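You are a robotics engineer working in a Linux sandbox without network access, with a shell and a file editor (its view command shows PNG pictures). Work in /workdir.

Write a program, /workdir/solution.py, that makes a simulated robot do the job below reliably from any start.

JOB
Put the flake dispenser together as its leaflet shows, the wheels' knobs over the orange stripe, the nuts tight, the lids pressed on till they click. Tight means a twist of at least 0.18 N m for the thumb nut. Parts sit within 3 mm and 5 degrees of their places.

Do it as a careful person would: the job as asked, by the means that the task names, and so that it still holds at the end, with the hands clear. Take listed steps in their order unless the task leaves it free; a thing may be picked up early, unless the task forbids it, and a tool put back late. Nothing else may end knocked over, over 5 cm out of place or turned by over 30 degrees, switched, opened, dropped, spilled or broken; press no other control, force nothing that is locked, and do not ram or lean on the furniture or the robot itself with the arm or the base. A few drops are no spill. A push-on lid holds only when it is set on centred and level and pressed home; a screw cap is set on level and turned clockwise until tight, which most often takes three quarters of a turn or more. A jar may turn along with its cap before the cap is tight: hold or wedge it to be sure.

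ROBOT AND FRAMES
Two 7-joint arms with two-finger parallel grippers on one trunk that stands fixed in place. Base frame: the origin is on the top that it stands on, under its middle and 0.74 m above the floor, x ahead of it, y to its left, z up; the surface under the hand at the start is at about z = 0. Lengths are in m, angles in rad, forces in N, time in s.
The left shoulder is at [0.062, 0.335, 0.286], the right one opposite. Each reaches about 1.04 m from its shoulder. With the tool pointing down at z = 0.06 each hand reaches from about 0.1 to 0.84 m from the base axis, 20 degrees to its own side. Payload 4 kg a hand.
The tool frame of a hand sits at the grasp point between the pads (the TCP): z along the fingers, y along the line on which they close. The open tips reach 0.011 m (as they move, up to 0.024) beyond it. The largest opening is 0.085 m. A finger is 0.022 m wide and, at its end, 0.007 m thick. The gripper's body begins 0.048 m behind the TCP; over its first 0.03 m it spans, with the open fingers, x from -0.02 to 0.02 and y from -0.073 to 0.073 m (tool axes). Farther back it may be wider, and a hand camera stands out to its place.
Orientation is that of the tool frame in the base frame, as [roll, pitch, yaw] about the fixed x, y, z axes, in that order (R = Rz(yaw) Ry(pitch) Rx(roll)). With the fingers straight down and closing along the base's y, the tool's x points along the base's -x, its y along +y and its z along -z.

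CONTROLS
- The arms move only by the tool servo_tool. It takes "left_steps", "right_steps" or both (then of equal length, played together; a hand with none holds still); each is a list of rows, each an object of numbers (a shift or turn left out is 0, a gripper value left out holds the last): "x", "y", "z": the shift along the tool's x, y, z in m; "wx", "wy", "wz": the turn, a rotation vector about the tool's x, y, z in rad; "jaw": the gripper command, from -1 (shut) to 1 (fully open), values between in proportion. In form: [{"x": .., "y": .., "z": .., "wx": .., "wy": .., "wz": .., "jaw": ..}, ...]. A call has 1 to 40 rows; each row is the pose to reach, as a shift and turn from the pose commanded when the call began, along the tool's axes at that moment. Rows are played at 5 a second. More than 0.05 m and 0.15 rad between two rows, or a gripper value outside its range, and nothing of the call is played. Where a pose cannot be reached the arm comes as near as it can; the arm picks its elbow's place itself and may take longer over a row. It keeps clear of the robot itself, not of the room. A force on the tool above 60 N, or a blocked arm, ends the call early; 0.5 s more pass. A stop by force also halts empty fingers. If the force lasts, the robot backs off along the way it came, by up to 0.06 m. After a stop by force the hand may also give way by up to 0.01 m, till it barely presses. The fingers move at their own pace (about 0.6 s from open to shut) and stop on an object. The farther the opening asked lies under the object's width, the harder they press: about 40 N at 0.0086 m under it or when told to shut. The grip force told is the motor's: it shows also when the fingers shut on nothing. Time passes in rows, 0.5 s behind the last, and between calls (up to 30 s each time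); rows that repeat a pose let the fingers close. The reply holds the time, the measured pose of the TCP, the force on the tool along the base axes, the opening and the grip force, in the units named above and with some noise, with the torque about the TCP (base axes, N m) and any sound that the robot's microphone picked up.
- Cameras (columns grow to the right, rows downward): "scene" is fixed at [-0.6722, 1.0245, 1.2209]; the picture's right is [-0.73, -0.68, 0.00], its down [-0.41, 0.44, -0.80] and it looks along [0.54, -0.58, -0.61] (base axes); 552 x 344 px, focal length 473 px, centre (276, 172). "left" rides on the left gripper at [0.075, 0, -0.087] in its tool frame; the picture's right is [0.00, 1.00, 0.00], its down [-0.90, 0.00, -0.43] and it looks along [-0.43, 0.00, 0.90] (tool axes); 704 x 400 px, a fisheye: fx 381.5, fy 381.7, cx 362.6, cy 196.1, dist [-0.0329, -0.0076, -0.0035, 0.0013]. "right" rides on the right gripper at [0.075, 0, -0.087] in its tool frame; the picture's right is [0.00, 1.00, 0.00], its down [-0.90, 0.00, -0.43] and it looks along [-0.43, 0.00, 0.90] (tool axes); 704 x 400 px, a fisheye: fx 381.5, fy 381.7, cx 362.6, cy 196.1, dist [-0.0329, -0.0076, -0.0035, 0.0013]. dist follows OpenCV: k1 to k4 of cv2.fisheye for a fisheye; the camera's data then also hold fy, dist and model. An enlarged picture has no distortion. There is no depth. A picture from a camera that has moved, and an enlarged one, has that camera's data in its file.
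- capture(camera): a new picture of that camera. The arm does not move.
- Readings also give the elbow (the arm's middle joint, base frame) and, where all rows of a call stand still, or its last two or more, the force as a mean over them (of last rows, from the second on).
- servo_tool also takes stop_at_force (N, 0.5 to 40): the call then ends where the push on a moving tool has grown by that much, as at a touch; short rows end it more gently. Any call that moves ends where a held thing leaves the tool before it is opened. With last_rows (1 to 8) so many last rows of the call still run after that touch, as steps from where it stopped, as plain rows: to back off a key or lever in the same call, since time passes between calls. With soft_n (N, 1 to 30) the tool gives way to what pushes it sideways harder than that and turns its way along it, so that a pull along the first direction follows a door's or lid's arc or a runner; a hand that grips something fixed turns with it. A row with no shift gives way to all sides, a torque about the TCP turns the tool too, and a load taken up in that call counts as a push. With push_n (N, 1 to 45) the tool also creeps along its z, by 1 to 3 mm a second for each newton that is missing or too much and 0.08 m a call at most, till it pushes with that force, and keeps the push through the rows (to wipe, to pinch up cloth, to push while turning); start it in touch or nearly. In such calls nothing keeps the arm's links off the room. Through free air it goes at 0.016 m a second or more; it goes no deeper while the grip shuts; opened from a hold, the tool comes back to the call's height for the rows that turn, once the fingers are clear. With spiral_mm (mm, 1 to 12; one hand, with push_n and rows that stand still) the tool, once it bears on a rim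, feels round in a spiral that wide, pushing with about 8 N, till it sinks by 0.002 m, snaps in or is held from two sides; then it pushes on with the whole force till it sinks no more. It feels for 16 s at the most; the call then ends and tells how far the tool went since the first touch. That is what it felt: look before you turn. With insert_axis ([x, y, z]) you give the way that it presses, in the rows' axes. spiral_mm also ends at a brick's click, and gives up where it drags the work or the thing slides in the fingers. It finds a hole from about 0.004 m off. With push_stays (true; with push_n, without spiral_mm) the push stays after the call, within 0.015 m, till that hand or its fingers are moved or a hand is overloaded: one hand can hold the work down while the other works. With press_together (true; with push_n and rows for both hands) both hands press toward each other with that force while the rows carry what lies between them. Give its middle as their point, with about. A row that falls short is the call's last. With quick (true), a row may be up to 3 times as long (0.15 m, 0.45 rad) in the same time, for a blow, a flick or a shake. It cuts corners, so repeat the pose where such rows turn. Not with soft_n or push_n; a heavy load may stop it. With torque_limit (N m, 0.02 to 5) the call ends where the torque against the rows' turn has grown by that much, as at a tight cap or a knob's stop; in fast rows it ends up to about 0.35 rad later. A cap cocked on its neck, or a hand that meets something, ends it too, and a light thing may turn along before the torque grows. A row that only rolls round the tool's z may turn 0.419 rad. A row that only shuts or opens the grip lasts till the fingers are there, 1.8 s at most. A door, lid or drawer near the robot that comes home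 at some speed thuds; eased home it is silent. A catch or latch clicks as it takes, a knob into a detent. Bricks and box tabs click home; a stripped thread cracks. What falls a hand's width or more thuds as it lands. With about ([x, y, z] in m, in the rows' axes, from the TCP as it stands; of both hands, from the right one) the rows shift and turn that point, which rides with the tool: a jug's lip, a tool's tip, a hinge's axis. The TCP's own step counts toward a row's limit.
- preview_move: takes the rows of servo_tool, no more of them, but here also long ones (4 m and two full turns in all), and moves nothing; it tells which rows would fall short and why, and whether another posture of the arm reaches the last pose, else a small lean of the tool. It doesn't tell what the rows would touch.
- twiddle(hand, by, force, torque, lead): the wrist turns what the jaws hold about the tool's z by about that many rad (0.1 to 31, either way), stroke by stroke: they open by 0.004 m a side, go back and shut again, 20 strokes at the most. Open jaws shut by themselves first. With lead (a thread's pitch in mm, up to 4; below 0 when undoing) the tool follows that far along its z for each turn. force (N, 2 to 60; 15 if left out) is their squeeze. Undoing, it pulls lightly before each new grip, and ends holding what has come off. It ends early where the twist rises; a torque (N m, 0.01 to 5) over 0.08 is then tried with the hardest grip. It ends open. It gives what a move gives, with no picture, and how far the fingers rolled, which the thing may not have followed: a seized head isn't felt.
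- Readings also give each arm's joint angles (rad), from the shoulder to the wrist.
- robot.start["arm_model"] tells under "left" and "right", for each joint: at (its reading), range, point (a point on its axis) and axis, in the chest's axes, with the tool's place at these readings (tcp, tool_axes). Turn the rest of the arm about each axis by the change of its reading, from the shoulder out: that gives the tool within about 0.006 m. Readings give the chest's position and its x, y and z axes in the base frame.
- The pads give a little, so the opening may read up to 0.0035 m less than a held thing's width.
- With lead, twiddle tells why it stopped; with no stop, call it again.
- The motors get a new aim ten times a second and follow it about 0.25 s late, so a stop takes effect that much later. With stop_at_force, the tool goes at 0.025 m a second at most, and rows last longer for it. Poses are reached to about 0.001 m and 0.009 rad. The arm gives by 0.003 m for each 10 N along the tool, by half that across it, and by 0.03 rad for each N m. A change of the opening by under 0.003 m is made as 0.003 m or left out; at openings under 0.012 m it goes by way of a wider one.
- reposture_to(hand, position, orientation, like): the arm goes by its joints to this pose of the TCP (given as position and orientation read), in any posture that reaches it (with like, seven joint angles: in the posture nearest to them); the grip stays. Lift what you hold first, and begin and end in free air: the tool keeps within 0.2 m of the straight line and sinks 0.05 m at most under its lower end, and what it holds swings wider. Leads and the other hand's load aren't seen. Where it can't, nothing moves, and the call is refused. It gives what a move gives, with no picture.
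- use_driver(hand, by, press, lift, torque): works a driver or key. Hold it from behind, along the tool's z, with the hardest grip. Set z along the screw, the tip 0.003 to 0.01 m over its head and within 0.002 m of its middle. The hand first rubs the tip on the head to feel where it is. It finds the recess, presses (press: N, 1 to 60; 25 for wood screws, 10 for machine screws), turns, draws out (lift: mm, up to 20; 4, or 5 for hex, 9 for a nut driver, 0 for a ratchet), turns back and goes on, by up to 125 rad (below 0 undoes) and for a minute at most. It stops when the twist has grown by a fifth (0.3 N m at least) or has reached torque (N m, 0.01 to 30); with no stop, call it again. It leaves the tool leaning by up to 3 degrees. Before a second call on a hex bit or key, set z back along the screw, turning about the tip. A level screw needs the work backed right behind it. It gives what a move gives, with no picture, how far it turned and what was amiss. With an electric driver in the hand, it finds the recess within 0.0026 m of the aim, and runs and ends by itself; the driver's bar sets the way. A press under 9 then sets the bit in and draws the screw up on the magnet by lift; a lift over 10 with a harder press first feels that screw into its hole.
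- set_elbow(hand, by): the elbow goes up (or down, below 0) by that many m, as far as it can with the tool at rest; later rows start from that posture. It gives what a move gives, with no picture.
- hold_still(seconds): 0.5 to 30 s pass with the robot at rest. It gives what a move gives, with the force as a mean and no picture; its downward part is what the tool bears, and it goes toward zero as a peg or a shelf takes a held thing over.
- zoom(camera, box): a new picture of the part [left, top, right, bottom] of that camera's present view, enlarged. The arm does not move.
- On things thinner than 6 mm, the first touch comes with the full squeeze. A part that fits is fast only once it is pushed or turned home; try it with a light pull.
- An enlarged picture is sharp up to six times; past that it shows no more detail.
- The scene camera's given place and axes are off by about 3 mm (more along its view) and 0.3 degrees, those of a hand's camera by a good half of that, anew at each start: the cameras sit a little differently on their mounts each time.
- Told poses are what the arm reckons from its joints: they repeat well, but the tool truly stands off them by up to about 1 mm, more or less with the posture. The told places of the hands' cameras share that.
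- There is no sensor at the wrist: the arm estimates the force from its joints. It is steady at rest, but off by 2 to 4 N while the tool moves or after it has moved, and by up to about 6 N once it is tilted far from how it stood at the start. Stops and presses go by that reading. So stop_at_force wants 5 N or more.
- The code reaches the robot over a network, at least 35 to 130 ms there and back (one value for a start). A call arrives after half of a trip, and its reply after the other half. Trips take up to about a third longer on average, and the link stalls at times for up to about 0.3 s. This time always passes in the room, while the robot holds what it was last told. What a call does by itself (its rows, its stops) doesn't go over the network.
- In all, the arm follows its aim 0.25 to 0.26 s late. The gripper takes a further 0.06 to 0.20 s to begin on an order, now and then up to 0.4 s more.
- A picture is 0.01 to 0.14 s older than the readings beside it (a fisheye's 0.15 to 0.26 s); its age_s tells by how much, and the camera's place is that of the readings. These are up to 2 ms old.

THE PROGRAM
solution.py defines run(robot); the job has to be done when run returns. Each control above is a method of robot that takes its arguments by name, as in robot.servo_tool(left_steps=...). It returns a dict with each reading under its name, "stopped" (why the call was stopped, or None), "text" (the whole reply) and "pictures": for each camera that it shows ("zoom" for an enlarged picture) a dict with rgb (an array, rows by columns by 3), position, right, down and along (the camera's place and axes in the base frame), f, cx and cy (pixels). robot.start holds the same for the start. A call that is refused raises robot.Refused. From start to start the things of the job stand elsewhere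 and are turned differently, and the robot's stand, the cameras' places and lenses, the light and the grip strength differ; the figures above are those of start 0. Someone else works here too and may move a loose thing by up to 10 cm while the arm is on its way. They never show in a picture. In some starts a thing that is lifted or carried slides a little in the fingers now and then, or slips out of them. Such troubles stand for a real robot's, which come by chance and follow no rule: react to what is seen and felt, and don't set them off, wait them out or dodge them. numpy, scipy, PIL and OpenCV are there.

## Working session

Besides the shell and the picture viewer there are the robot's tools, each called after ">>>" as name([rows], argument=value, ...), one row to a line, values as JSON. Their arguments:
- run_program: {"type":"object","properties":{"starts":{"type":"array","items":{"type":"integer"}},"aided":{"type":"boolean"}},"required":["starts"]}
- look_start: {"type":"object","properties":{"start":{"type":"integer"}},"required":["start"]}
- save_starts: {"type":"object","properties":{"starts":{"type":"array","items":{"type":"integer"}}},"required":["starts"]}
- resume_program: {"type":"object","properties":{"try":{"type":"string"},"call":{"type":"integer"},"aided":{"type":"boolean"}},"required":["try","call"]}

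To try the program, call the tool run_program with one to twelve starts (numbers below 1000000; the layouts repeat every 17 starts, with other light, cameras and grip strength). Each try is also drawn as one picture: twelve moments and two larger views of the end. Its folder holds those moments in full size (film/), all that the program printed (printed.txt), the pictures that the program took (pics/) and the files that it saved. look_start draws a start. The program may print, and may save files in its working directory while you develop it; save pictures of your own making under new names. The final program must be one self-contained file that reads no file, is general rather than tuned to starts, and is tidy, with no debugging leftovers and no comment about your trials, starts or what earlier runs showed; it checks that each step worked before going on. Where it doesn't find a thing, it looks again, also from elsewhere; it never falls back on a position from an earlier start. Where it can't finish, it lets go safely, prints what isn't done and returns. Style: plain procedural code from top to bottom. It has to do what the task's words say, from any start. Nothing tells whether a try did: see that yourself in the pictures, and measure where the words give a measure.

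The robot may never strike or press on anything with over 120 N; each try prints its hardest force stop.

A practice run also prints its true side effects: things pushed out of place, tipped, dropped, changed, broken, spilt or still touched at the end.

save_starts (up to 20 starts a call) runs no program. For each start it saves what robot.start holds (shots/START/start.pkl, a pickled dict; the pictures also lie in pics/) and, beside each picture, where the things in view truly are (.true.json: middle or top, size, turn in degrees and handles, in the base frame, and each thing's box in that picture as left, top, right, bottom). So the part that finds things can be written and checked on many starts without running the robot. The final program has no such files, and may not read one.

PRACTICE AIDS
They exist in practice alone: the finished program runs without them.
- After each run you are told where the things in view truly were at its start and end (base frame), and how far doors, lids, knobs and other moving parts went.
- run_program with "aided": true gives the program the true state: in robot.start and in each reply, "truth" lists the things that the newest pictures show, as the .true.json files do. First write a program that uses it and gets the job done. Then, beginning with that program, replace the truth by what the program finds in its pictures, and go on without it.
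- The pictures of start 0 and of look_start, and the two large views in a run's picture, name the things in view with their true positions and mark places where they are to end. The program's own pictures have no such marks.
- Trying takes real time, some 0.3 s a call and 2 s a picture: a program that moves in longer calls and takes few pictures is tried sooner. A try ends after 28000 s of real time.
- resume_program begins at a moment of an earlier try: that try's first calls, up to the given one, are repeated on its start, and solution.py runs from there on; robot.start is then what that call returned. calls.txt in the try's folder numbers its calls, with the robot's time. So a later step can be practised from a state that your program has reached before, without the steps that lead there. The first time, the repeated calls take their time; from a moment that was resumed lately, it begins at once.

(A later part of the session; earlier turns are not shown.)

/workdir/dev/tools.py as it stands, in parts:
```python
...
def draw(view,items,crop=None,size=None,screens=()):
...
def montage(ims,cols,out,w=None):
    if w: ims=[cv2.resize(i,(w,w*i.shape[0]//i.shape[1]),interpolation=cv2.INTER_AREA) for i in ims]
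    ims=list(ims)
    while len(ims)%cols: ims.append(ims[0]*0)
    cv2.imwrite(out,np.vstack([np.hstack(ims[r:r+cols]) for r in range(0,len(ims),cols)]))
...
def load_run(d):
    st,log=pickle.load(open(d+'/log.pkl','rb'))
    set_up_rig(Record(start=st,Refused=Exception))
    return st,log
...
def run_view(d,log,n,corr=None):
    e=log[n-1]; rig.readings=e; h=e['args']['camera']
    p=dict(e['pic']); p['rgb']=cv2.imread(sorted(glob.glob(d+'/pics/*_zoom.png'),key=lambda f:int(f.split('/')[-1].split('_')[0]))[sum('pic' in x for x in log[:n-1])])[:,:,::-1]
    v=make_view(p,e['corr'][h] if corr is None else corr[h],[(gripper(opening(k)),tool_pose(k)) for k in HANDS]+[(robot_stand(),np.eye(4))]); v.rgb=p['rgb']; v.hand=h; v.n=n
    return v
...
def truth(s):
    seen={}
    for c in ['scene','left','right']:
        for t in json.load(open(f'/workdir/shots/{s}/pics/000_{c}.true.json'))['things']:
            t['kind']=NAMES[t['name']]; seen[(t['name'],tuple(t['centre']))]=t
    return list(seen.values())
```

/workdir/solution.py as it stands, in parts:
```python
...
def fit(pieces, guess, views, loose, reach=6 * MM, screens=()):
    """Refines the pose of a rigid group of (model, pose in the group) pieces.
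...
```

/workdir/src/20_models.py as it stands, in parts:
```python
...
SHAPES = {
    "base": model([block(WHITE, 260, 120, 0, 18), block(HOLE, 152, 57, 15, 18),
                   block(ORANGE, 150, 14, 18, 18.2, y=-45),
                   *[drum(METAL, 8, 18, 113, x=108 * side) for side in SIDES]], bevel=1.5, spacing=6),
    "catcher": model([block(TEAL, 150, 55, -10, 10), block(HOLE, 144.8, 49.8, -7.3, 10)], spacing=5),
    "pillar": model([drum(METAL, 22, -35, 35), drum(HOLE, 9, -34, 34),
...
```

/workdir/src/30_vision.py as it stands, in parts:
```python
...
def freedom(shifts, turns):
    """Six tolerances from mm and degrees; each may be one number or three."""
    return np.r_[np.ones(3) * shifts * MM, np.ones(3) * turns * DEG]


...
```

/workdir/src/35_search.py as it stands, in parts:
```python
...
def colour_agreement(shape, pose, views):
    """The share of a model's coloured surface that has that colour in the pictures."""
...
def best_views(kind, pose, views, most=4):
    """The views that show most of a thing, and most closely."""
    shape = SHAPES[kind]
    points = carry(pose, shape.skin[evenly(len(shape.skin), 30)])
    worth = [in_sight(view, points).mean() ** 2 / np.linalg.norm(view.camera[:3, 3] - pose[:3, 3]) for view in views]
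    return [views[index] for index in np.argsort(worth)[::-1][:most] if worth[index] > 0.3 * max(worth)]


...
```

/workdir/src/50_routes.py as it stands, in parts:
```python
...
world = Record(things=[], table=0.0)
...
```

```bash
cd /workdir && cat src/40_motion.py src/50_routes.py src/60_looking.py
```

```text
# ---------------------------------------------------------------- arms and cameras

HANDS = ("left", "right")
DOWN = np.diag([-1.0, 1, -1, 1])
OPEN = 85 * MM
ROW_KEYS = ("x", "y", "z", "wx", "wy", "wz")
rig = Record()


def other(hand):
    return HANDS[hand == "left"]


def call(control, **arguments):
    """Runs one control of the robot and keeps its readings."""
    reply = getattr(rig.robot, control)(**arguments)
    rig.readings.update(reply)
    return reply


def tool_pose(hand):
    pose = shift(*rig.readings[hand + "_position"])
    pose[:3, :3] = Rotation.from_euler("xyz", rig.readings[hand + "_orientation"]).as_matrix()
    return pose


def joints(hand):
    """The joint angles, counted for either arm as for the left one."""
    return rig.arms[hand].senses * rig.readings[hand + "_joint angles"]


def opening(hand):
    return rig.readings[hand + "_grip_width"]


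def set_up_rig(robot):
    rig.robot, rig.readings, rig.arms = robot, dict(robot.start), {}
    for hand, side in zip(HANDS, (1, -1)):
        told, lens = robot.start["arm_model"][hand], robot.start["pictures"][hand]
        chain = np.array([*told["point"][1::2], told["tcp"]])
        shoulder = np.r_[told["point"][0][:2], chain[0, 2]] + robot.start["chest position"]
        rig.arms[hand] = Record(
            side=side, shoulder=shoulder, links=np.linalg.norm(np.diff(chain, axis=0), axis=1),
            limits=np.array(told["range"]), senses=np.resize([-np.sign(told["axis"][0][2]), 1], 7),
            parking=shift(*shoulder + [0.15, 0.21 * side, 0]) @ turn(Z * np.pi) @ DOWN,
            lens=lens, mount=inverse(tool_pose(hand)) @ camera_pose(lens), correction=np.eye(4),
            aim=tool_pose(hand), held=None, hold=None)


def forward(hand, angles):
    """The tool's pose at these joint angles, leaving out the small offsets between the links."""
    arm = rig.arms[hand]
    pose = shift(*arm.shoulder) @ turn(-Z * angles[0])
    for bend, length, roll in zip(angles[1::2], arm.links, angles[2::2]):
        pose = pose @ turn(Y * bend) @ shift(z=length) @ turn(Z * roll)
    return pose @ turn(Z * np.pi)


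def posture(hand, poses):
    """The joint angles, with the elbow up, that come nearest to one pose or to each of many."""
    upper, lower, last = rig.arms[hand].links
    x, y, z = np.moveaxis(poses[..., :3, 3] - last * poses[..., :3, 2] - rig.arms[hand].shoulder, -1, 0)
    heading = np.arctan2(y, x)
    elbow = np.arccos(np.clip((x * x + y * y + z * z - upper ** 2 - lower ** 2) / (2 * upper * lower), -1, 1))
    shoulder = np.arctan2(np.hypot(x, y), z) - np.arctan2(lower * np.sin(elbow), upper + lower * np.cos(elbow))
    slope = shoulder + elbow
    along = np.stack([np.cos(heading) * np.sin(slope), np.sin(heading) * np.sin(slope), np.cos(slope)], -1)
    across = np.stack([-np.sin(heading), np.cos(heading), 0 * heading], -1)
    wrist = np.stack([np.cross(across, along), across, along], -2) @ poses[..., :3, :3]
    way = np.where(wrist[..., 0, 2] < -0.6 * np.abs(wrist[..., 1, 2]), -1, 1)
    return np.stack([-heading, shoulder, 0 * elbow, elbow, np.arctan2(way * wrist[..., 1, 2], way * wrist[..., 0, 2]),
                     way * np.arccos(np.clip(wrist[..., 2, 2], -1, 1)),
                     np.arctan2(-way * wrist[..., 2, 1], way * wrist[..., 2, 0])], -1)


def slack(hand, angles):
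    """How far the joints are from the ends of their ranges; 1 is the least that will do."""
    low, high = rig.arms[hand].limits.T
    return np.minimum((angles - low) / [0.9, 0.2, 0.3, 0.25, 0.3, 0.08, 0.3],
                      (high - angles) / [0.9, 0.2, 0.3, 0.04, 0.3, 0.08, 0.3]).min(-1)


def reachable(hand, pose):
    return slack(hand, posture(hand, pose)) > 0.5


def move(hand, *goals, width=None, stride=40 * MM, rest=0, **options):
    """Goes through the goals in straight lines. Gives why the arm was stopped, or None."""
    arm = rig.arms[hand]
    path = [arm.aim]
    for goal in goals:
        start, step = path[-1], step_between(path[-1], goal)
        count = int(max(np.linalg.norm(step[:3]) / stride, np.linalg.norm(step[3:]) / 0.14)) + 1
        path += [nudged(start, step * (index + 1) / count) for index in range(count)]
    path = path[1:] + path[-1:] * rest
    jaw = {} if width is None else {"jaw": float(np.clip(2 * width / OPEN - 1, -1, 1))}
    for first in range(0, len(path), 22):
        poses = path[first:first + 22]
        rows = [dict(zip(ROW_KEYS, step_between(arm.aim, pose).tolist()), **jaw) for pose in poses]
        stopped = call("servo_tool", **{hand + "_steps": rows}, **options)["stopped"]
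        distance, angle = gap(poses[-1], tool_pose(hand))
        if stopped or distance > 8 * MM or angle > 0.05:
            arm.aim = tool_pose(hand)
            return stopped or "fell short"
        arm.aim = poses[-1]
    return None


def reposture(hand, pose):
    """Goes to a pose by the joints, into the elbow-up posture. Tells whether it did."""
    try:
        stopped = call("reposture_to", hand=hand, position=pose[:3, 3].tolist(),
                       orientation=Rotation.from_matrix(pose[:3, :3]).as_euler("xyz").tolist(),
                       like=(rig.arms[hand].senses * posture(hand, pose)).tolist())["stopped"]
    except rig.robot.Refused:
        return False
    rig.arms[hand].aim = tool_pose(hand) if stopped else pose
    return not stopped


def photograph(hand, points=None):
    """An enlarged view, from a hand's camera, of some points or of the middle of its picture."""
    arm = rig.arms[hand]
    height, width = arm.lens["rgb"].shape[:2]
    centre, half = np.array([arm.lens["cx"], arm.lens["cy"]]), height / 2
    if points is not None:
        local = carry(inverse(tool_pose(hand) @ arm.mount), points)
        angles = np.arctan2(np.linalg.norm(local[:, :2], axis=1, keepdims=True), local[:, 2:])
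        pixels = np.clip(centre + arm.lens["f"] * angles * unit(local[:, :2]), 0, [width, height])
        centre = (pixels.min(0) + pixels.max(0)) / 2
        half = np.clip(np.ptp(pixels, axis=0).max() / 2 + 15, 55, half)
    centre = np.clip(centre, half, [width - half, height - half])
    box = np.round(np.r_[centre - half, centre + half]).astype(int).tolist()
    picture = call("zoom", camera=hand, box=box)["pictures"]["zoom"]
    screens = [(gripper(opening(each)), tool_pose(each)) for each in HANDS]
    view = make_view(picture, arm.correction, screens + [(robot_stand(), np.eye(4))])
    view.hand = hand
    return view


def viewpoint(hand, eye, yaw, lean):
    """The tool pose that puts a hand's camera at eye."""
    facing = turn(Z * yaw) @ DOWN @ turn(Y * lean)
    return shift(*eye) @ facing @ shift(*-rig.arms[hand].mount[:3, 3])


# ---------------------------------------------------------------- moving without touching anything

AMPLE = 40 * MM
world = Record(things=[], table=0.0)


def things_of(kind):
    return [thing for thing in world.things if thing.kind == kind]


def skin_of(thing):
    return carry(thing.pose, SHAPES[thing.kind].skin)


def robot_stand():
    """The arms' columns and the foot of the mast between them."""
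    solids = [block(BLACK, 200, 110, 0, 125, x=-20), drum(BLACK, 60, 0, 300, x=-10)]
    for x, y, z in (arm.shoulder / MM for arm in rig.arms.values()):
        solids += [drum(WHITE, 98, 0, z + 50, x, y), block(BLACK, 98, 98, -10, 0, x, y)]
    return Record(solids=np.array(solids))


def obstacles(hand, *spared):
    """What a hand must keep off: the table, the walls, the shelf overhead, the robot and the things."""
    table = world.table / MM
    wall = max([skin_of(thing)[:, 0].max() / MM + 20 for thing in things_of("leaflet")], default=650)
    room = [block(GREY, 4000, 4000, table - 500, table), block(GREY, 1000, 4000, 0, 2000, x=wall + 500),
            block(GREY, 1000, 4000, table + 690, 2000, x=900),
            *[block(GREY, 4000, 1000, 0, 2000, y=1260 * side) for side in SIDES]]
    clouds = [skin_of(thing) for thing in world.things
              if not any(thing is each for each in (*spared, rig.arms[hand].held))]
    idle = carry(rig.arms[other(hand)].parking, gripper(OPEN).skin)
    return Record(solids=np.vstack([room, robot_stand().solids]), points=np.vstack([idle, *clouds]))


def space_round(shape, pose, scene):
    """How far a body stays from the obstacles, up to AMPLE."""
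    local = carry(inverse(pose), scene.points)
    for axis in range(3):
        line = shape.skin[:, axis]
        local = local[(local[:, axis] > line.min() - AMPLE) & (local[:, axis] < line.max() + AMPLE)]
    return min(clearance(shape.solids, local).min(initial=AMPLE),
               distances(scene.solids, carry(pose, shape.skin)).min())


def space_for(hand, pose, scene):
    """How far a hand at this pose, and what it holds, stay from the obstacles."""
    arm = rig.arms[hand]
    space = space_round(gripper(opening(hand) if arm.held else OPEN), pose, scene)
    return min(space, space_round(SHAPES[arm.held.kind], pose @ arm.hold, scene)) if arm.held else space


def sweep(hand, start, goal):
    """Closely spaced poses after start up to goal, along which the joints turn evenly."""
    first, last = posture(hand, start), posture(hand, goal)
    count = int(max(gap(start, goal)[0] / 0.03, np.linalg.norm(last - first) / 0.12)) + 1
    shares = np.arange(1, count) / count
    poses = [forward(hand, first + share * (last - first)) for share in shares]
    for pose, share in zip(poses, shares):
        pose[2, 3] = start[2, 3] + share * (goal[2, 3] - start[2, 3])
    return poses + [goal]


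def arch_over(hand, poses, scene):
    """Lifts a row of poses over the obstacles. Gives the least space along it and the path."""
    heights = []
    for pose in poses:
        tried = []
        for lift in np.arange(0, 0.3, 0.015):
            tried.append(space_for(hand, raised(pose, lift), scene) if reachable(hand, raised(pose, lift)) else -1)
            if tried[-1] > 0.7 * AMPLE:
                break
        heights.append(pose[2, 3] + 0.015 * np.argmax(np.round(tried, 3)))
    heights = np.minimum(np.maximum.accumulate(heights), np.maximum.accumulate(heights[::-1])[::-1])
    path = [raised(pose, height - pose[2, 3]) for pose, height in zip(poses, heights)]
    path = [raised(pose, max(pose[2, 3], neighbour[2, 3]) - pose[2, 3])
            for pair in zip(path, path[1:]) for pose, neighbour in (pair, pair[::-1])]
    path = [pose for pose, before in zip(path, [poses[0]] + path) if max(gap(before, pose)) > 1e-4]
    space = min([space_for(hand, pose, scene) if reachable(hand, pose) else -1 for pose in path], default=AMPLE)
    return space, path + poses[-1:]


def route(hand, goal):
    """A path to the goal, direct or round a corner, that touches nothing; None if there is none."""
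    start, scene = rig.arms[hand].aim, obstacles(hand)
    enough = min(10 * MM, 0.8 * space_for(hand, start, scene), 0.8 * space_for(hand, goal, scene))
    corners = [shift(0.13 * np.cos(angle), 0.13 * np.sin(angle)) @ end
               for end in (goal, start) for angle in np.arange(8) * 45 * DEG]
    corners.sort(key=lambda corner: gap(start, corner)[0] + gap(corner, goal)[0])
    for corner in [start, *corners]:
        if corner is start or reachable(hand, corner):
            space, path = arch_over(hand, [start, *sweep(hand, start, corner), *sweep(hand, corner, goal)], scene)
            if space >= max(enough, 0):
                return path
    return None


def travel(hand, goal, width=None):
    """Takes a hand to a pose in free air, with the other one out of the way. Tells whether it did."""
    idle = other(hand)
    for mover, target, jaws in ((idle, rig.arms[idle].parking, None), (hand, goal, width)):
        if mover == hand or gap(rig.arms[idle].aim, target)[0] > 0.01:
            path = route(mover, target)
            if path is None or move(mover, *path, width=jaws):
                return False
    return True


def withdraw(hand):
    """Draws a hand straight back toward its shoulder and parks it, wherever it is."""
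    arm = rig.arms[hand]
    outward = (arm.aim[:3, 3] - arm.shoulder) * [1, 1, 0]
    back = shift(*0.26 * unit(outward) - outward) @ arm.aim
    move(hand, raised(back, arm.parking[2, 3] - back[2, 3]))
    return reposture(hand, arm.parking)


# ---------------------------------------------------------------- knowing where the things are

def missing(kind):
    return KINDS[kind].count - len(things_of(kind))


def screens_near(point, *spared):
    """The things that may hide something at this point from a camera above."""
    return [(SHAPES[thing.kind], thing.pose) for thing in world.things
            if not any(thing is each for each in spared)
            and np.linalg.norm(thing.pose[:2, 3] - point[:2]) < SHAPES[thing.kind].radius + 0.1]


def calibrate(views):
    """Corrects how the cameras sit on the hands, by the fingers, the base and the boards in the views."""
    marks = [thing for thing in world.things if thing.kind != "leaflet"]
    guesses, pads = [thing.pose for thing in marks], open_pads()
    loose = np.r_[np.tile(freedom(3, 0.2), 2), np.tile(freedom(20, [0.05, 0.05, 5]), len(marks))]
    drift = np.zeros((2 + len(marks), 6))
    for reach in np.array([10, 7, 5, 3.5, 2.5, 1.5, 1]) * MM:
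        finds, slopes = [], []
        for view in views:
            fingers = (pads, view.told @ inverse(rig.arms[view.hand].mount), Record(**{**vars(view), "screens": []}))
            for index, sight in enumerate([fingers, *[(SHAPES[thing.kind], thing.pose, view) for thing in marks]]):
                find = find_edges(*sight, reach)
                if find:
                    slope = np.zeros((len(find.points), *drift.shape))
                    slope[:, HANDS.index(view.hand)] = -edge_slopes(find, inverse(view.camera) @ sight[1])
                    if sight is not fingers:
                        slope[:, 1 + index] = edge_slopes(find, np.eye(4))
                    finds.append(find)
                    slopes.append(slope.reshape(len(slope), -1))
        drift += solve_edges(finds, slopes, reach * np.geomspace(0.5, 0.2, 8), drift.ravel(), loose).reshape(-1, 6)
        for hand, step in zip(HANDS, drift):
            rig.arms[hand].correction = nudged(np.eye(4), step)
        for thing, guess, step in zip(marks, guesses, drift[2:]):
            thing.pose = nudged(guess, step)
        for view in views:
            view.camera = view.told @ rig.arms[view.hand].correction


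def can_rest(kind, pose):
    """Whether a thing at this pose would lie on something, and not inside anything."""
    skin, cores = carry(pose, SHAPES[kind].skin), carry(pose, SHAPES[kind].solids[:, :3])
    spaces = [skin[:, 2].min() - world.table]
    if distances(robot_stand().solids, cores * [1, 1, 0]).min() < 5 * MM:
        return False
    for thing in world.things:
        solids, back = SHAPES[thing.kind].solids, inverse(thing.pose)
        holder = thing.kind in (*FURNISHINGS, "catcher") and kind not in FURNISHINGS
        if not holder and distances(solids, carry(back, cores)).min() < 0:
            return False
        spaces.append(clearance(solids, carry(back, skin)).min())
    return abs(min(spaces)) < (4 if kind not in FURNISHINGS else 25) * MM


def explain(volume, thing):
    """Wipes the clues that a known thing accounts for, unless other things may lie on it."""
    if thing.kind not in ("base", "hopper board", "pillar board") and not thing.fitted:
        cells = np.round((skin_of(thing) - volume.low) / VOXEL).astype(np.int32)
        ground = np.zeros(volume.clues.shape[2:], np.uint8)
        cv2.fillConvexPoly(ground, cv2.convexHull(cells[:, 1::-1]), 1)
        volume.clues[:, :, ground > 0] = 0


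def search(views, low, high, kinds, heights, tilted=False):
    """Adds the missing things of these kinds that the views show between two corners of the table.

    heights bounds how far above the table they may rest.
    """
    heights = world.table + np.array(heights)
    volume = clue_volume(views, [*low, heights[0] - VOXEL], [*high, heights[1] + 0.13])
    for thing in world.things:
        explain(volume, thing)
    for kind in filter(missing, kinds):
        guesses = [guess for up in KINDS[kind].ups
                   for _, guess in propose(volume, kind, up, heights, 2 if kind in FURNISHINGS else missing(kind) + 3)]
        if "board" in kind:
            guesses = [guess @ turn(Z * quarter * 90 * DEG) for guess in guesses for quarter in range(4)]
        fits = [settle(kind, guess, views, screens=screens_near(guess[:3, 3])) for guess in guesses]
        for pose, score in sorted(fits, key=lambda found: -found[1]):
            ok = can_rest(kind, pose)
            DBG.append((kind, pose, score, ok, missing(kind)))
            if missing(kind) and score > 0.3 and ok:
                world.things.append(Record(kind=kind, pose=pose, fitted=False))
                explain(volume, world.things[-1])
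```

```bash
cd /workdir && cat dev/hook.py dev/pre.py dev/tools.py dev/e4.py dev/e6.py; cat /tmp/c.py /tmp/d.py; head -c 600 dev/e4head.py
```

```text
# ---- dev hook
import pickle as _pk, time as _tm, traceback as _tb
np.set_printoptions(precision=2,suppress=True,linewidth=190)
_log=[]; _call=call; _run=run; _T={'call':0}
def call(control,**a):
    t=_tm.time()
    try: r=_call(control,**a)
    except Exception as e:
        print('  !! refused',control,str(e)[:200]); raise
    _T['call']+=_tm.time()-t
    e={k:v for k,v in rig.readings.items() if k not in('pictures','arm_model')}
    e['control']=control; e['args']=a; e['corr']={h:rig.arms[h].correction for h in HANDS}
    if 'zoom' in r.get('pictures',{}): e['pic']={k:v for k,v in r['pictures']['zoom'].items() if k!='rgb'}
    _log.append(e)
    extra=[l for l in r['text'].split('\n') if not l.startswith(('stops so far','hardest press','t:','left_','right_','chest','left joints','right joints')) and control!='zoom' and l!='every row is in reach']
    if extra or r['stopped']: print('  [%d t=%s] %s:'%(len(_log),rig.readings['t'],control),' | '.join(extra)[:300])
    return r
def run(robot):
    t=_tm.time()
    try: _run(robot)
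    except Exception: _tb.print_exc(file=__import__('sys').stdout); print('CRASH')
    st={k:v for k,v in robot.start.items()}
    _pk.dump((st,_log),open('log.pkl','wb'))
    print('real %.0f s, in calls %.0f s, sim %s'%(_tm.time()-t,_T['call'],rig.readings['t']))
    print('\n'*3000)
import glob as _g
for f in sorted(_g.glob('/workdir/src/*.py'))+['/workdir/dev/tools.py']: exec(compile(open(f).read(),f,'exec'))
np.set_printoptions(precision=3,suppress=True,linewidth=170)
import json,glob,pickle,sys,time
def load_view(f,corr=None):
    p=json.load(open(f[:-4]+'.json')); p['rgb']=cv2.imread(f)[:,:,::-1]
    v=make_view(p,np.eye(4) if corr is None else corr,[]); v.rgb=p['rgb']; v.name=f
    return v
def draw(view,items,crop=None,size=None,screens=()):
    im=np.ascontiguousarray(view.rgb[:,:,::-1]); sc=1; o=np.zeros(2)
    if crop is not None:
        c=project(view,np.array(crop[0])); r=crop[1]*view.focal/np.linalg.norm(view.camera[:3,3]-crop[0])
        sc=size/(2*r); o=c-r
        im=cv2.warpAffine(im,np.array([[sc,0,-o[0]*sc],[0,sc,-o[1]*sc]]),(size,size),flags=cv2.INTER_CUBIC)
    for it in items:
        shape,pose=it[:2]
        e=outline(shape,carry(inverse(pose),view.camera[:3,3])); P=carry(pose,e.points); s=in_sight(view,P,[x for x in screens if x[1] is not pose])
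        for p,c in zip((project(view,P[s])-o)*sc,e.colours[s]):
            cv2.circle(im,tuple(int(round(x*16)) for x in p),16,(255,0,255) if c>1 else (0,255,255),-1,cv2.LINE_AA,4)
        if len(it)>2:
            p=(project(view,carry(pose,shape.middle))-o)*sc
            if np.abs(p).max()<5000: cv2.putText(im,it[2],(int(p[0])-20,int(p[1])),0,0.45,(0,0,255),1,cv2.LINE_AA)
    return im
def montage(ims,cols,out,w=None):
    if w: ims=[cv2.resize(i,(w,w*i.shape[0]//i.shape[1]),interpolation=cv2.INTER_AREA) for i in ims]
    ims=list(ims)
    while len(ims)%cols: ims.append(ims[0]*0)
    cv2.imwrite(out,np.vstack([np.hstack(ims[r:r+cols]) for r in range(0,len(ims),cols)]))
def fit_dims(fn,par,groups,bevel=0.5,spacing=2,iters=4,camfree=(0.5,0.05),verbose=True):
    """groups: list of [pose, views]; each view has own small offset; returns the fitted parameters"""
    names=list(par); par=dict(par)
    obs=[]
    m=model(fn(**par),bevel,spacing)
    for gi,(pose,views) in enumerate(groups):
        pose,sc=fit([(m,np.eye(4))],pose,views,freedom(10,5))
        for v in views:
            p,sc=fit([(m,np.eye(4))],pose,[v],freedom(2,0.4),reach=4*MM); obs.append([v,p,pose])
    for it in range(iters):
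        m=model(fn(**par),bevel,spacing); reach=[3,2,1.5,1,1,1,1][it]*MM
        dS=[(np.array(fn(**{**par,n:par[n]+1}))-m.solids)[:,:6] for n in names]
        finds=[];slopes=[];N=len(names)+6*len(obs)
        for i,(v,p,p0) in enumerate(obs):
            f=find_edges(m,p,v,max(reach,1.5*MM))
            if f is None: continue
            J=np.zeros((len(f.points),N)); s=m.solids[f.owners]; u=(f.points-s[:,:3])/s[:,3:6]
            for k,d in enumerate(dS): J[:,k]=((d[f.owners,:3]+d[f.owners,3:6]*u)*f.normals).sum(1)
            J[:,len(names)+6*i:len(names)+6*i+6]=edge_slopes(f,np.eye(4)); finds.append(f); slopes.append(J)
        drift=np.concatenate([np.zeros(len(names))]+[step_between(o[2],o[1]) for o in obs])
        st=solve_edges(finds,slopes,reach*np.geomspace(0.5,0.2,8),drift,np.r_[np.ones(len(names))*2,np.tile(freedom(2,0.4),len(obs))])
        for k,n in enumerate(names): par[n]+=st[k]
        for i,o in enumerate(obs): o[1]=nudged(o[1],st[len(names)+6*i:][:6])
    if verbose: print({k:round(float(v),2) for k,v in par.items()},[round(agreement([f]),2).item() for f in finds])
    return par,model(fn(**par),bevel,spacing),obs
def load_run(d):
    st,log=pickle.load(open(d+'/log.pkl','rb'))
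    set_up_rig(Record(start=st,Refused=Exception))
    return st,log
def at_call(log,n): rig.readings=log[n-1]
def run_view(d,log,n,corr=None):
    e=log[n-1]; rig.readings=e; h=e['args']['camera']
    p=dict(e['pic']); p['rgb']=cv2.imread(sorted(glob.glob(d+'/pics/*_zoom.png'),key=lambda f:int(f.split('/')[-1].split('_')[0]))[sum('pic' in x for x in log[:n-1])])[:,:,::-1]
    v=make_view(p,e['corr'][h] if corr is None else corr[h],[(gripper(opening(k)),tool_pose(k)) for k in HANDS]+[(robot_stand(),np.eye(4))]); v.rgb=p['rgb']; v.hand=h; v.n=n
    return v
NAMES={'dispenser base':'base','crumb catcher':'catcher','bridge plate':'plate','pillar':'pillar','chute':'chute','paddle wheel':'wheel','hopper':'hopper','thumb nut':'nut','hopper lid':'lid','dispenser leaflet':'leaflet','hopper board':'hopper board','pillar board':'pillar board'}
def truth(s):
    seen={}
    for c in ['scene','left','right']:
        for t in json.load(open(f'/workdir/shots/{s}/pics/000_{c}.true.json'))['things']:
            t['kind']=NAMES[t['name']]; seen[(t['name'],tuple(t['centre']))]=t
    return list(seen.values())
def P(x,y,z,yaw): return shift(x,y,z)@turn(Z*yaw*DEG)
def st(h,tag): print(tag,np.array(rig.readings[h+'_position'])*1000,'F',np.array(rig.readings[h+'_force']),'T',np.array(rig.readings[h+'_torque']),'w',round(opening(h)*1000,1),'t',rig.readings['t'])
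def hi(T,z=0.29): return raised(T,z-T[2,3])
def go(h,T):
    a=rig.arms[h].aim; qa,qb=posture(h,hi(a)),posture(h,hi(T))
    if qa is None or qb is None: return move(h,hi(a),hi(T))
    return move(h,hi(a),*[hi(forward(h,qa+(qb-qa)*s)[0]) for s in (.25,.5,.75)],hi(T))
def xfer(h,src,dst,w,gz,gy=0,yaws=(0,180),syms=(0,180),depth=0.02,release=True,extra=0.02):
    best=None
    for a in yaws:
        G=shift(0,gy,gz)@turn(Z*a*DEG)@DOWN
        for s in syms:
            qa,qb=posture(h,src@G),posture(h,dst@turn(Z*s*DEG)@G)
            if qa is not None and qb is not None:
                c=max(abs(qa[6]),abs(qb[6]))
                if best is None or c<best[0]: best=(c,src@G,dst@turn(Z*s*DEG)@G)
    if best is None: print('no way'); return
    _,A,B=best
    go(h,A); move(h,A,width=min(w+extra,OPEN)); move(h,A,width=0,rest=2); st(h,' grip')
    go(h,B); move(h,raised(B,depth+0.006)); st(h,' above')
    s=move(h,raised(B,-0.003),stop_at_force=8); st(h,' in %s want %s'%(s,B[:3,3]*1000))
    if release:
        move(h,rig.arms[h].aim,width=min(w+0.012,OPEN),rest=1); move(h,hi(rig.arms[h].aim))
    return B
def run(robot):
    set_up_rig(robot)
    for h,s in zip(HANDS,(1,-1)):
        p=tool_pose(h); move(h,shift(-0.06,0,0.02)@p)
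    for h,s in zip(HANDS,(1,-1)):
        print(reposture(h,P(.3,s*.5,.28,s*90)@DOWN))
    B=P(.291,.006,-.008,60)
    L,R=HANDS
    print('catcher'); xfer(L,P(.387,.254,.010,107),B@shift(z=.023),.055,0.012,depth=0.008)
    print('pillar'); xfer(L,P(.306,.203,.035,0),B@shift(.108,0,.053),.022,0.025,syms=range(0,360,30),depth=0.096)
    print('pillar'); xfer(L,P(.359,.378,.035,0),B@shift(-.108,0,.053),.022,0.025,syms=range(0,360,30),depth=0.096)
    print('plate'); xfer(L,P(.486,.288,.018,-93),B@shift(z=.092),.056,0.010,depth=0.027)
    for x,src in ((.108,P(.431,.399,.008,0)),(-.108,P(.313,.331,.008,0))):
        print('nut'); T=xfer(L,src,B@shift(x,0,.104),.028,0.019,syms=range(0,360,30),depth=0.019,release=False)
        if T is None: continue
        for k in range(2):
            call('twiddle',hand=L,by=12,force=20,torque=0.3,lead=1.5); st(L,'twiddled'); print(joints(L))
        rig.arms[L].aim=tool_pose(L); move(L,hi(rig.arms[L].aim))
    go(L,P(.3,.5,.28,90)@DOWN)
    for x,src in ((.045,P(.345,-.425,.037,-93)),(-.045,P(.356,-.245,.037,-93))):
        print('chute'); xfer(R,src,B@shift(x,0,.113),.052,0.025,depth=0.019)
    go(R,P(.3,-.55,.28,-90)@DOWN)
    print('wheel'); xfer(L,P(.268,-.26,.018,-93),B@shift(.045,0,.118),.031,0.012,gy=-.035,yaws=(90,270),syms=(0,),depth=0.05)
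    go(L,P(.3,.5,.28,90)@DOWN)
    for x,src in ((.045,P(.435,-.43,.05,-93)),(-.045,P(.446,-.251,.05,-93))):
        print('hopper'); xfer(R,src,B@shift(x,0,.186),.058,0.037,depth=0.01)
    for x,src in ((.045,P(.351,-.335,.017,-93)),(-.045,P(.44,-.34,.017,-93))):
        print('lid'); T=xfer(R,src,B@shift(x,0,.239),.022,0.025,depth=0.01,release=False)
        if T is None: continue
        for n in (10,20,30,45):
            move(R,rig.arms[R].aim,rest=5,push_n=n); st(R,' push %d'%n); rig.arms[R].aim=tool_pose(R)
        move(R,rig.arms[R].aim,width=0.04,rest=1); move(R,hi(rig.arms[R].aim,.3))
    go(R,P(.3,-.55,.28,-90)@DOWN)
SURVEY=[(.27,.52,.41,90,20),(.27,.32,.41,90,20),(.27,.12,.41,90,20),(.2,.02,.39,30,5),(.33,.12,.36,100,5),(.45,-.02,.38,185,5),(.45,.12,.41,90,20),(.45,.32,.41,90,20),(.45,.52,.41,90,20)]
def run(robot):
    set_up_rig(robot)
    for h in HANDS: print(withdraw(h),joints(h),rig.readings['t'])
    for h in HANDS:
        s=rig.arms[h].side
        for x,y,z,yaw,lean in SURVEY:
            T=viewpoint(h,[x,s*y,z],s*yaw*DEG,lean*DEG)
            print(travel(h,T),joints(h),posture(h,T),rig.readings['t'])
            photograph(h)
exec(open('dev/pre.py').read())
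for s in map(int,sys.argv[1:]):
  d=f'runs/010_start{s}'; st,log=load_run(d); tr=truth(s); world.things=[]; world.table=0; DBG=[]
  views=[run_view(d,log,n+1) for n,e in enumerate(log) if 'pic' in e]
  t=time.time(); search(views,[0.05,-0.68],[0.72,0.68],FURNISHINGS,(-.02,.01)); calibrate(views)
  world.table=np.mean([x.pose[2,3] for x in world.things if x.kind!='leaflet'])
  pickle.dump(({h:rig.arms[h].correction for h in HANDS},world.things),open(d+'/cal.pkl','wb'))
  search(views,[0.05,-0.68],[0.72,0.68],KINDS,(-.001,.024))
  out=['%d'%s]; last=None
  for kind,q,sc,ok,mis in DBG:
        if kind!=last: out.append(kind[:3]+kind[-1]+':'); nf=0; last=kind
        ctr=carry(q,SHAPES[kind].middle); dd=min([np.linalg.norm(ctr-x['centre']) for x in tr if x['kind']==kind] or [-.001])
        if ok and mis: out.append('%.2f%s'%(sc,'' if dd<.0025 else ' BAD%.0f'%(dd*1000)))
        elif ok and not nf: out.append('(%.2f d%.0f)'%(sc,dd*1000)); nf=1
  print(' '.join(out),round(time.time()-t),flush=True)
  pickle.dump((world.things,DBG),open(d+'/found.pkl','wb'))
exec(open('dev/pre.py').read())
ims=[]
for a in sys.argv[1:]:
  s,*ks=map(int,a.split(':')); d=f'runs/010_start{s}'; st,log=load_run(d); corr,_=pickle.load(open(d+'/cal.pkl','rb')); things,rec=pickle.load(open(d+'/found.pkl','rb'))
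  ns=[n+1 for n,e in enumerate(log) if 'pic' in e]
  for k in ks: ims.append(draw(run_view(d,log,ns[k],corr),[(SHAPES[t.kind],t.pose,t.kind) for t in things if t.kind in ("hopper","nut","pillar")])[:520])
montage(ims,3,'v/a.png')
def P(x,y,z,yaw): return shift(x,y,z)@turn(Z*yaw*DEG)
def st(h,tag): print(tag,np.array(rig.readings[h+'_position'])*1000,'F',np.array(rig.readings[h+'_force']),'T',np.array(rig.readings[h+'_torque']),'w',round(opening(h)*1000,1),'t',rig.readings['t'])
def hi(T,z=0.29): return raised(T,z-T[2,3])
def go(h,T):
    a=rig.arms[h].aim; qa,qb=posture(h,hi(a)),posture(h,hi(T))
    if qa is None or qb is None: return move(h,hi(a),hi(T))
    return move(h,hi(a),*[hi(forward(h,qa+(qb-qa)*s)[0]) for s in (.25,.5,.75)],hi(T))
def xfer(h,src,dst,w,gz,gy=0,yaws=(0,180),syms=(0,180),depth=0.02,release=True,e
```

View /workdir/start0/pics/000_scene.png

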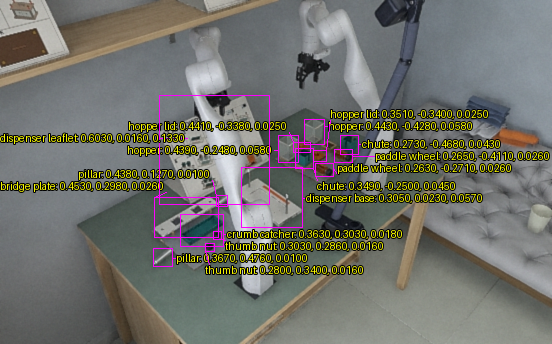

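```bash
cd /workdir && ls runs/008_start3 runs/008_start3/* | head -80; ls v; head -c 1500 tab.txt
```

```text
runs/008_start3/calls.txt
runs/008_start3/film.png
runs/008_start3/log.pkl
runs/008_start3/printed.txt
runs/008_start3/solution.py

runs/008_start3:
calls.txt
film
film.png
log.pkl
pics
printed.txt
solution.py

runs/008_start3/film:
00_0s.png
01_16s.png
02_34s.png
03_45s.png
04_65s.png
05_82s.png
06_102s.png
07_212s.png
08_249s.png
09_279s.png
10_330s.png
11_356s.png

runs/008_start3/pics:
000_left.json
000_left.png
000_right.json
000_right.png
000_scene.json
000_scene.png
a.png
b.png
c.png
scenes0.png
scenes1.png
== 0 L [0.539, 0.0673, 0.3121] R [0.4635, -0.4034, 0.3068] cam [-0.6722  1.0245  1.2209] 472.6 (344, 552, 3) (400, 704, 3) 381.5 fisheye chest [-0.0, -0.0001, 0.2858] [0.06, 0.33, -0.1283]
   bridge plate   [0.453, 0.298, 0.026] -93.0 0 0.022 [0.25, 0.056, 0.008]
   chute          [0.273, -0.468, 0.043] 180.0 0 0.008 [0.052, 0.052, 0.07]
   chute          [0.349, -0.25, 0.045] -89.0 0 0.01 [0.052, 0.052, 0.07]
   crumb catcher  [0.363, 0.303, 0.018] -93.0 0 0.008 [0.15, 0.055, 0.02]
   dispenser base [0.305, 0.023, 0.057] -4.0 0 0.0 [0.26, 0.12, 0.114]
   dispenser leaf [0.603, 0.016, 0.133] -94.0 0 0.0 [0.42, 0.193, 0.265]
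   hopper         [0.439, -0.248, 0.058] -89.0 0 0.011 [0.059, 0.059, 0.094]
   hopper         [0.443, -0.428, 0.058] -89.0 0 0.011 [0.059, 0.059, 0.094]
   hopper lid     [0.351, -0.34, 0.025] -89.0 0 0.011 [0.06, 0.06, 0.028]
   hopper lid     [0.441, -0.338, 0.025] -89.0 0 0.011 [0.06, 0.06, 0.028]
   paddle wheel   [0.263, -0.271, 0.026] -89.0 0 0.008 [0.035, 0.082, 0.035]
   paddle wheel   [0.265, -0.411, 0.026] -89.0 0 0.008 [0.035, 0.082, 0.035]
   pillar         [0.367, 0.476, 0.01] 6.0 90 -0.004 [0.022, 0.022, 0.07]
   pillar         [0.438, 0.127, 0.01] -177.0 90 -0.004 [0.022, 0.022, 0.07]
   thumb nut      [0.28, 0.34, 0.016] -93.0 0 0.008 [0.028, 0.028, 0.016]
   thumb nut      [0.303, 0.286, 0.016] -98.0 0 0.008 [0.028, 0.028, 0.016]
== 1 L [0.3747, -0.0335, 0.329] R [0.4436, -0.6389, 0.2442] cam [-0.1066 -0.0403  1.1242] 472.6 (344, 552, 3) 
```

```bash
cd /workdir && ls runs/002_start1/* runs/003_start7/* runs/005_start6/pics runs/009_start3/* | head -80; grep -v '^$' runs/008_start3/printed.txt | tail -30 | cut -c1-250
```

```text
runs/003_start7/calls.txt
runs/003_start7/film.png
runs/003_start7/l0.pkl
runs/003_start7/l1.pkl
runs/003_start7/l2.pkl
runs/003_start7/l3.pkl
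runs/003_start7/printed.txt
runs/003_start7/solution.py
runs/009_start3/calls.txt
runs/009_start3/film.png
runs/009_start3/log.pkl
runs/009_start3/printed.txt
runs/009_start3/solution.py

runs/002_start1/pics:
000_left.json
000_left.png
000_right.json
000_right.png
000_scene.json
000_scene.png

runs/003_start7/film:
00_0s.png
01_0s.png
02_0s.png
03_0s.png
04_0s.png
05_0s.png
06_5s.png
07_5s.png
08_5s.png
09_5s.png
10_5s.png
11_5s.png

runs/003_start7/pics:
000_left.json
000_left.png
000_right.json
000_right.png
000_scene.json
000_scene.png
003_left.json
003_left.png
004_zoom.json
004_zoom.png
005_zoom.json
005_zoom.png
006_zoom.json
006_zoom.png
007_zoom.json
007_zoom.png
008_zoom.json
008_zoom.png
009_zoom.json
009_zoom.png
010_zoom.json
010_zoom.png
011_zoom.json
011_zoom.png
012_zoom.json
012_zoom.png
013_zoom.json
013_zoom.png
014_zoom.json
014_zoom.png
015_zoom.json
015_zoom.png
016_zoom.json
016_zoom.png

runs/005_start6/pics:
000_left.json
000_left.png
000_right.json
000_right.png
000_scene.json
000_scene.png
005_zoom.json
 above [267.4 -33.9 154.6] F [ 1.9  1.8 -2.2] T [-0.26  0.36 -0.13] w 52.0 t 250.8
  [61 t=252.6] servo_tool: stopped in row 1 (right hand): the force on the tool changed by as much as was asked; the commanded pose now lies on the row's line, as far along as the tool got
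 in stopped in row 1 (right hand): the force on the tool changed by as much as was asked; the commanded pose now lies on the row's line, as far along as the tool got want [268.5  -32.97 130.  ] [268.5 -33.  133. ] F [ 1.3  1.5 -1.9] T [-0.34  0.18 -0
wheel
 grip [ 231.5 -257.8   31.5] F [0.4 1.2 2. ] T [ 0.27  0.11 -0.04] w 31.7 t 271.4
 above [342.3  27.9 178.1] F [ 0.6 -2.2  0. ] T [0.33 0.06 0.05] w 31.7 t 279.4
  [72 t=281.0] servo_tool: stopped in row 1 (left hand): the force on the tool changed by as much as was asked; the commanded pose now lies on the row's line, as far along as the tool got
 in stopped in row 1 (left hand): the force on the tool changed by as much as was asked; the commanded pose now lies on the row's line, as far along as the tool got want [343.81  27.47 122.  ] [343.1  27.  169. ] F [ 1.8 -4.2 -1.4] T [0.68 0.18 0.05]
hopper
 grip [ 434.8 -430.5   88.6] F [ 0.7 -0.7 -1.1] T [-0.07  0.08 -0.01] w 59.2 t 297.8
 above [313.9  45.4 229.9] F [-0.3  1.1 -0.9] T [-0.12 -0.15 -0.01] w 59.2 t 305.4
  [83 t=307.1] servo_tool: stopped in row 1 (right hand): the force on the tool changed by as much as was asked; the commanded pose now lies on the row's line, as far along as the tool got
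 in stopped in row 1 (right hand): the force on the tool changed by as much as was asked; the commanded pose now lies on the row's line, as far along as the tool got want [313.5   44.97 215.  ] [313.4  45.3 216.3] F [ 1.   0.3 -0.6] T [-0.02  0.14 -0
hopper
 grip [ 447.  -251.9   88.2] F [ 0.7  0.9 -1.8] T [-0.25  0.22 -0.01] w 59.2 t 317.6
 above [269.4 -33.2 231.3] F [ 0.1  1.2 -0.8] T [-0.22 -0.11  0.13] w 59.2 t 322.1
  [91 t=323.5] servo_tool: stopped in row 1 (right hand): the force on the tool changed by as much as was asked; the commanded pose now lies on the row's line, as far along as the tool got
 in stopped in row 1 (right hand): the force on the tool changed by as much as was asked; the commanded pose now lies on the row's line, as far along as the tool got want [268.5  -32.97 215.  ] [269.4 -32.3 224.5] F [0.1 0.6 1.4] T [-0.15 -0.19  0.02
lid
no way
lid
 grip [ 438.6 -342.4   40.8] F [0.8 0.8 0.2] T [-0.14  0.11 -0.07] w 22.0 t 334.6
 above [268.8 -33.6 272. ] F [-0.4  0.2  2.1] T [0.12 0.02 0.01] w 22.0 t 339.9
  [99 t=341.2] servo_tool: stopped in row 1 (right hand): the force on the tool changed by as much as was asked; the commanded pose now lies on the row's line, as far along as the tool got
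 in stopped in row 1 (right hand): the force on the tool changed by as much as was asked; the commanded pose now lies on the row's line, as far along as the tool got want [268.5  -32.97 256.  ] [268.7 -34.5 268.1] F [-0.8 -0.9 -2.4] T [ 0.02 -0.17  0
 push 10 [269.2 -33.1 268.1] F [-0.5 -3.  11.7] T [ 0.32 -0.16  0.07] w 22.0 t 343.1
 push 20 [269.6 -32.4 268.1] F [ 0.9 -3.1 20. ] T [0.35 0.12 0.07] w 22.0 t 345.0
 push 30 [269.8 -31.3 268. ] F [ 1.5 -3.3 29.3] T [ 0.61  0.01 -0.07] w 22.0 t 346.8
 push 45 [270.9 -28.1 267.4] F [ 1.  -2.4 44.8] T [ 0.46 -0.21 -0.01] w 22.0 t 348.7
real 350 s, in calls 350 s, sim 356.1
```

View /workdir/runs/008_start3/film.png

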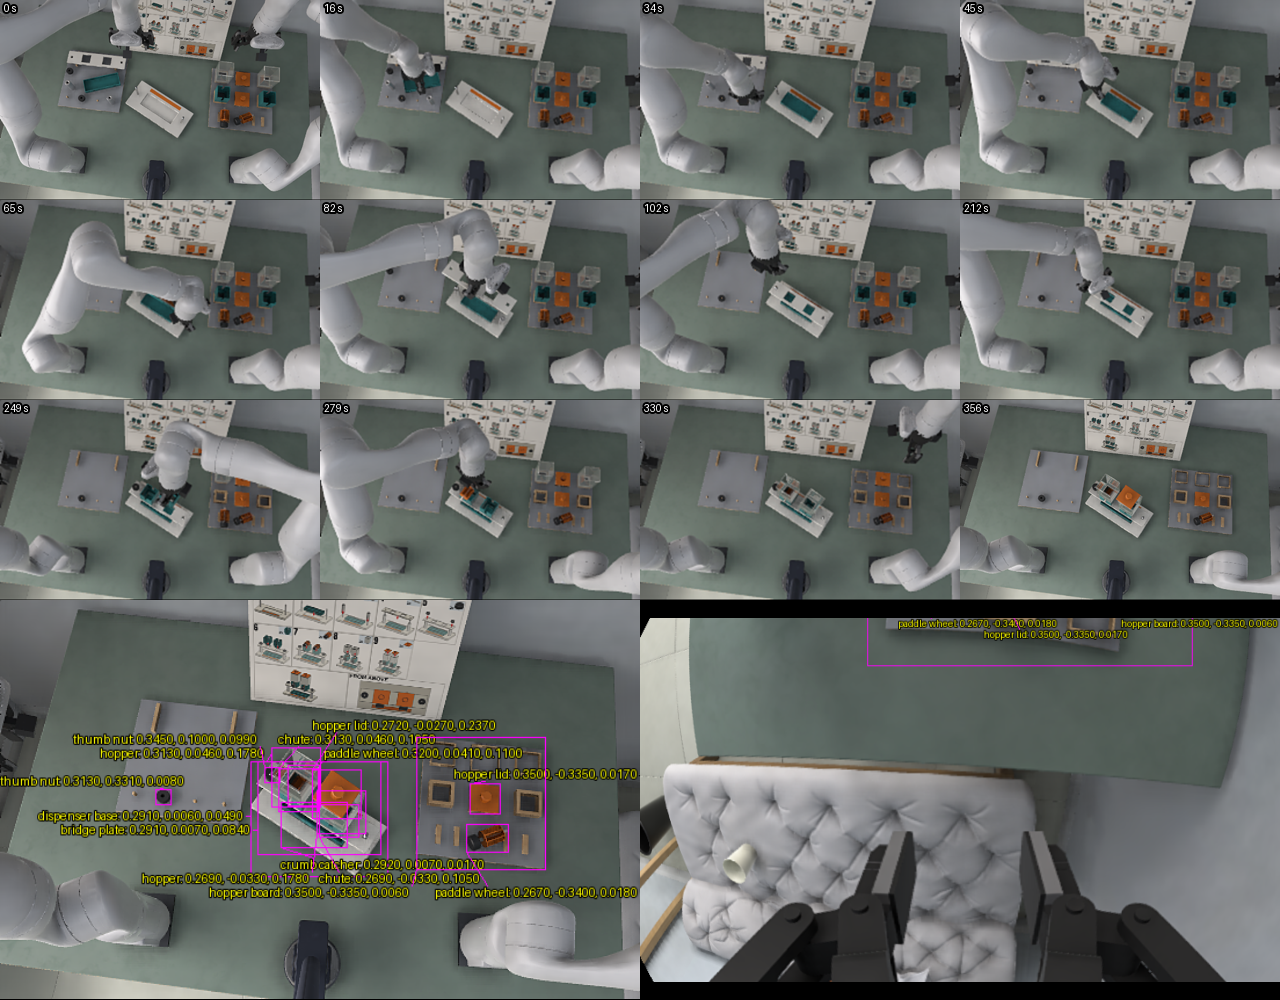

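```bash
cd /workdir && cp /tmp/c.py dev/detect.py && cp /tmp/d.py dev/overlay.py && cat > /tmp/n.py <<'E'
exec(open('dev/pre.py').read())
ims=[]
for s in (5,14,27):
  d=f'runs/010_start{s}'; st,log=load_run(d); corr,_=pickle.load(open(d+'/cal.pkl','rb')); things,rec=pickle.load(open(d+'/found.pkl','rb'))
  views=[run_view(d,log,n+1,corr) for n,e in enumerate(log) if 'pic' in e]
  world.things=things
  print(s,[ (x['centre'],x.get('tilt')) for x in truth(s) if x['kind']=='nut'])
  for kind,q,sc,ok,mis in [r for r in rec if r[0]=='nut' and r[3]][:2]:
    vs=best_views('nut',q,views)
    print(q[:3,3],q[:3,2],round(sc,2),[round(fit([(SHAPES['nut'],np.eye(4))],q,[v],freedom(1,1),0)[1],2) for v in vs],[round(colour_agreement(SHAPES['nut'],q,[v]),2) for v in vs])
    for v in (vs*4)[:4]: ims.append(draw(v,[(SHAPES['nut'],q)],(q[:3,3],.03),160))
montage(ims,8,'v/a.png')
E
python3 /tmp/n.py
```

```text
5 [([0.297, 0.422, 0.013], 0), ([0.234, 0.225, 0.013], 0)]
[ 0.45  -0.658  0.009] [-0.998  0.06   0.014] 0.58 [np.float64(0.66)] [np.float64(0.82)]
[0.234 0.224 0.014] [0.032 0.165 0.986] 0.52 [np.float64(0.75), np.float64(0.65), np.float64(0.66), np.float64(0.72)] [np.float64(0.55), np.float64(0.66), np.float64(0.65), np.float64(0.52)]
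14 [([0.232, 0.431, 0.001], 14), ([0.253, 0.187, 0.007], 0)]
[0.253 0.188 0.008] [ 0.034 -0.109  0.993] 0.45 [np.float64(0.77), np.float64(0.86), np.float64(0.7), np.float64(0.67)] [np.float64(0.36), np.float64(0.42), np.float64(0.47), np.float64(0.39)]
[0.448 0.279 0.004] [-0.994 -0.109  0.029] 0.36 [np.float64(0.36), np.float64(0.45), np.float64(0.58), np.float64(0.3)] [np.float64(0.95), np.float64(0.45), np.float64(0.95), np.float64(0.68)]
27 [([0.316, 0.065, 0.011], 0), ([0.263, 0.048, 0.008], 51)]
[ 0.594 -0.457  0.01 ] [-0.94   0.181 -0.288] 0.65 [np.float64(0.67)] [np.float64(0.96)]
[0.316 0.065 0.012] [-0.102 -0.07   0.992] 0.59 [np.float64(0.65), np.float64(0.69), np.float64(0.6), np.float64(0.67)] [np.float64(0.64), np.float64(0.99), np.float64(0.73), np.float64(0.94)]
```

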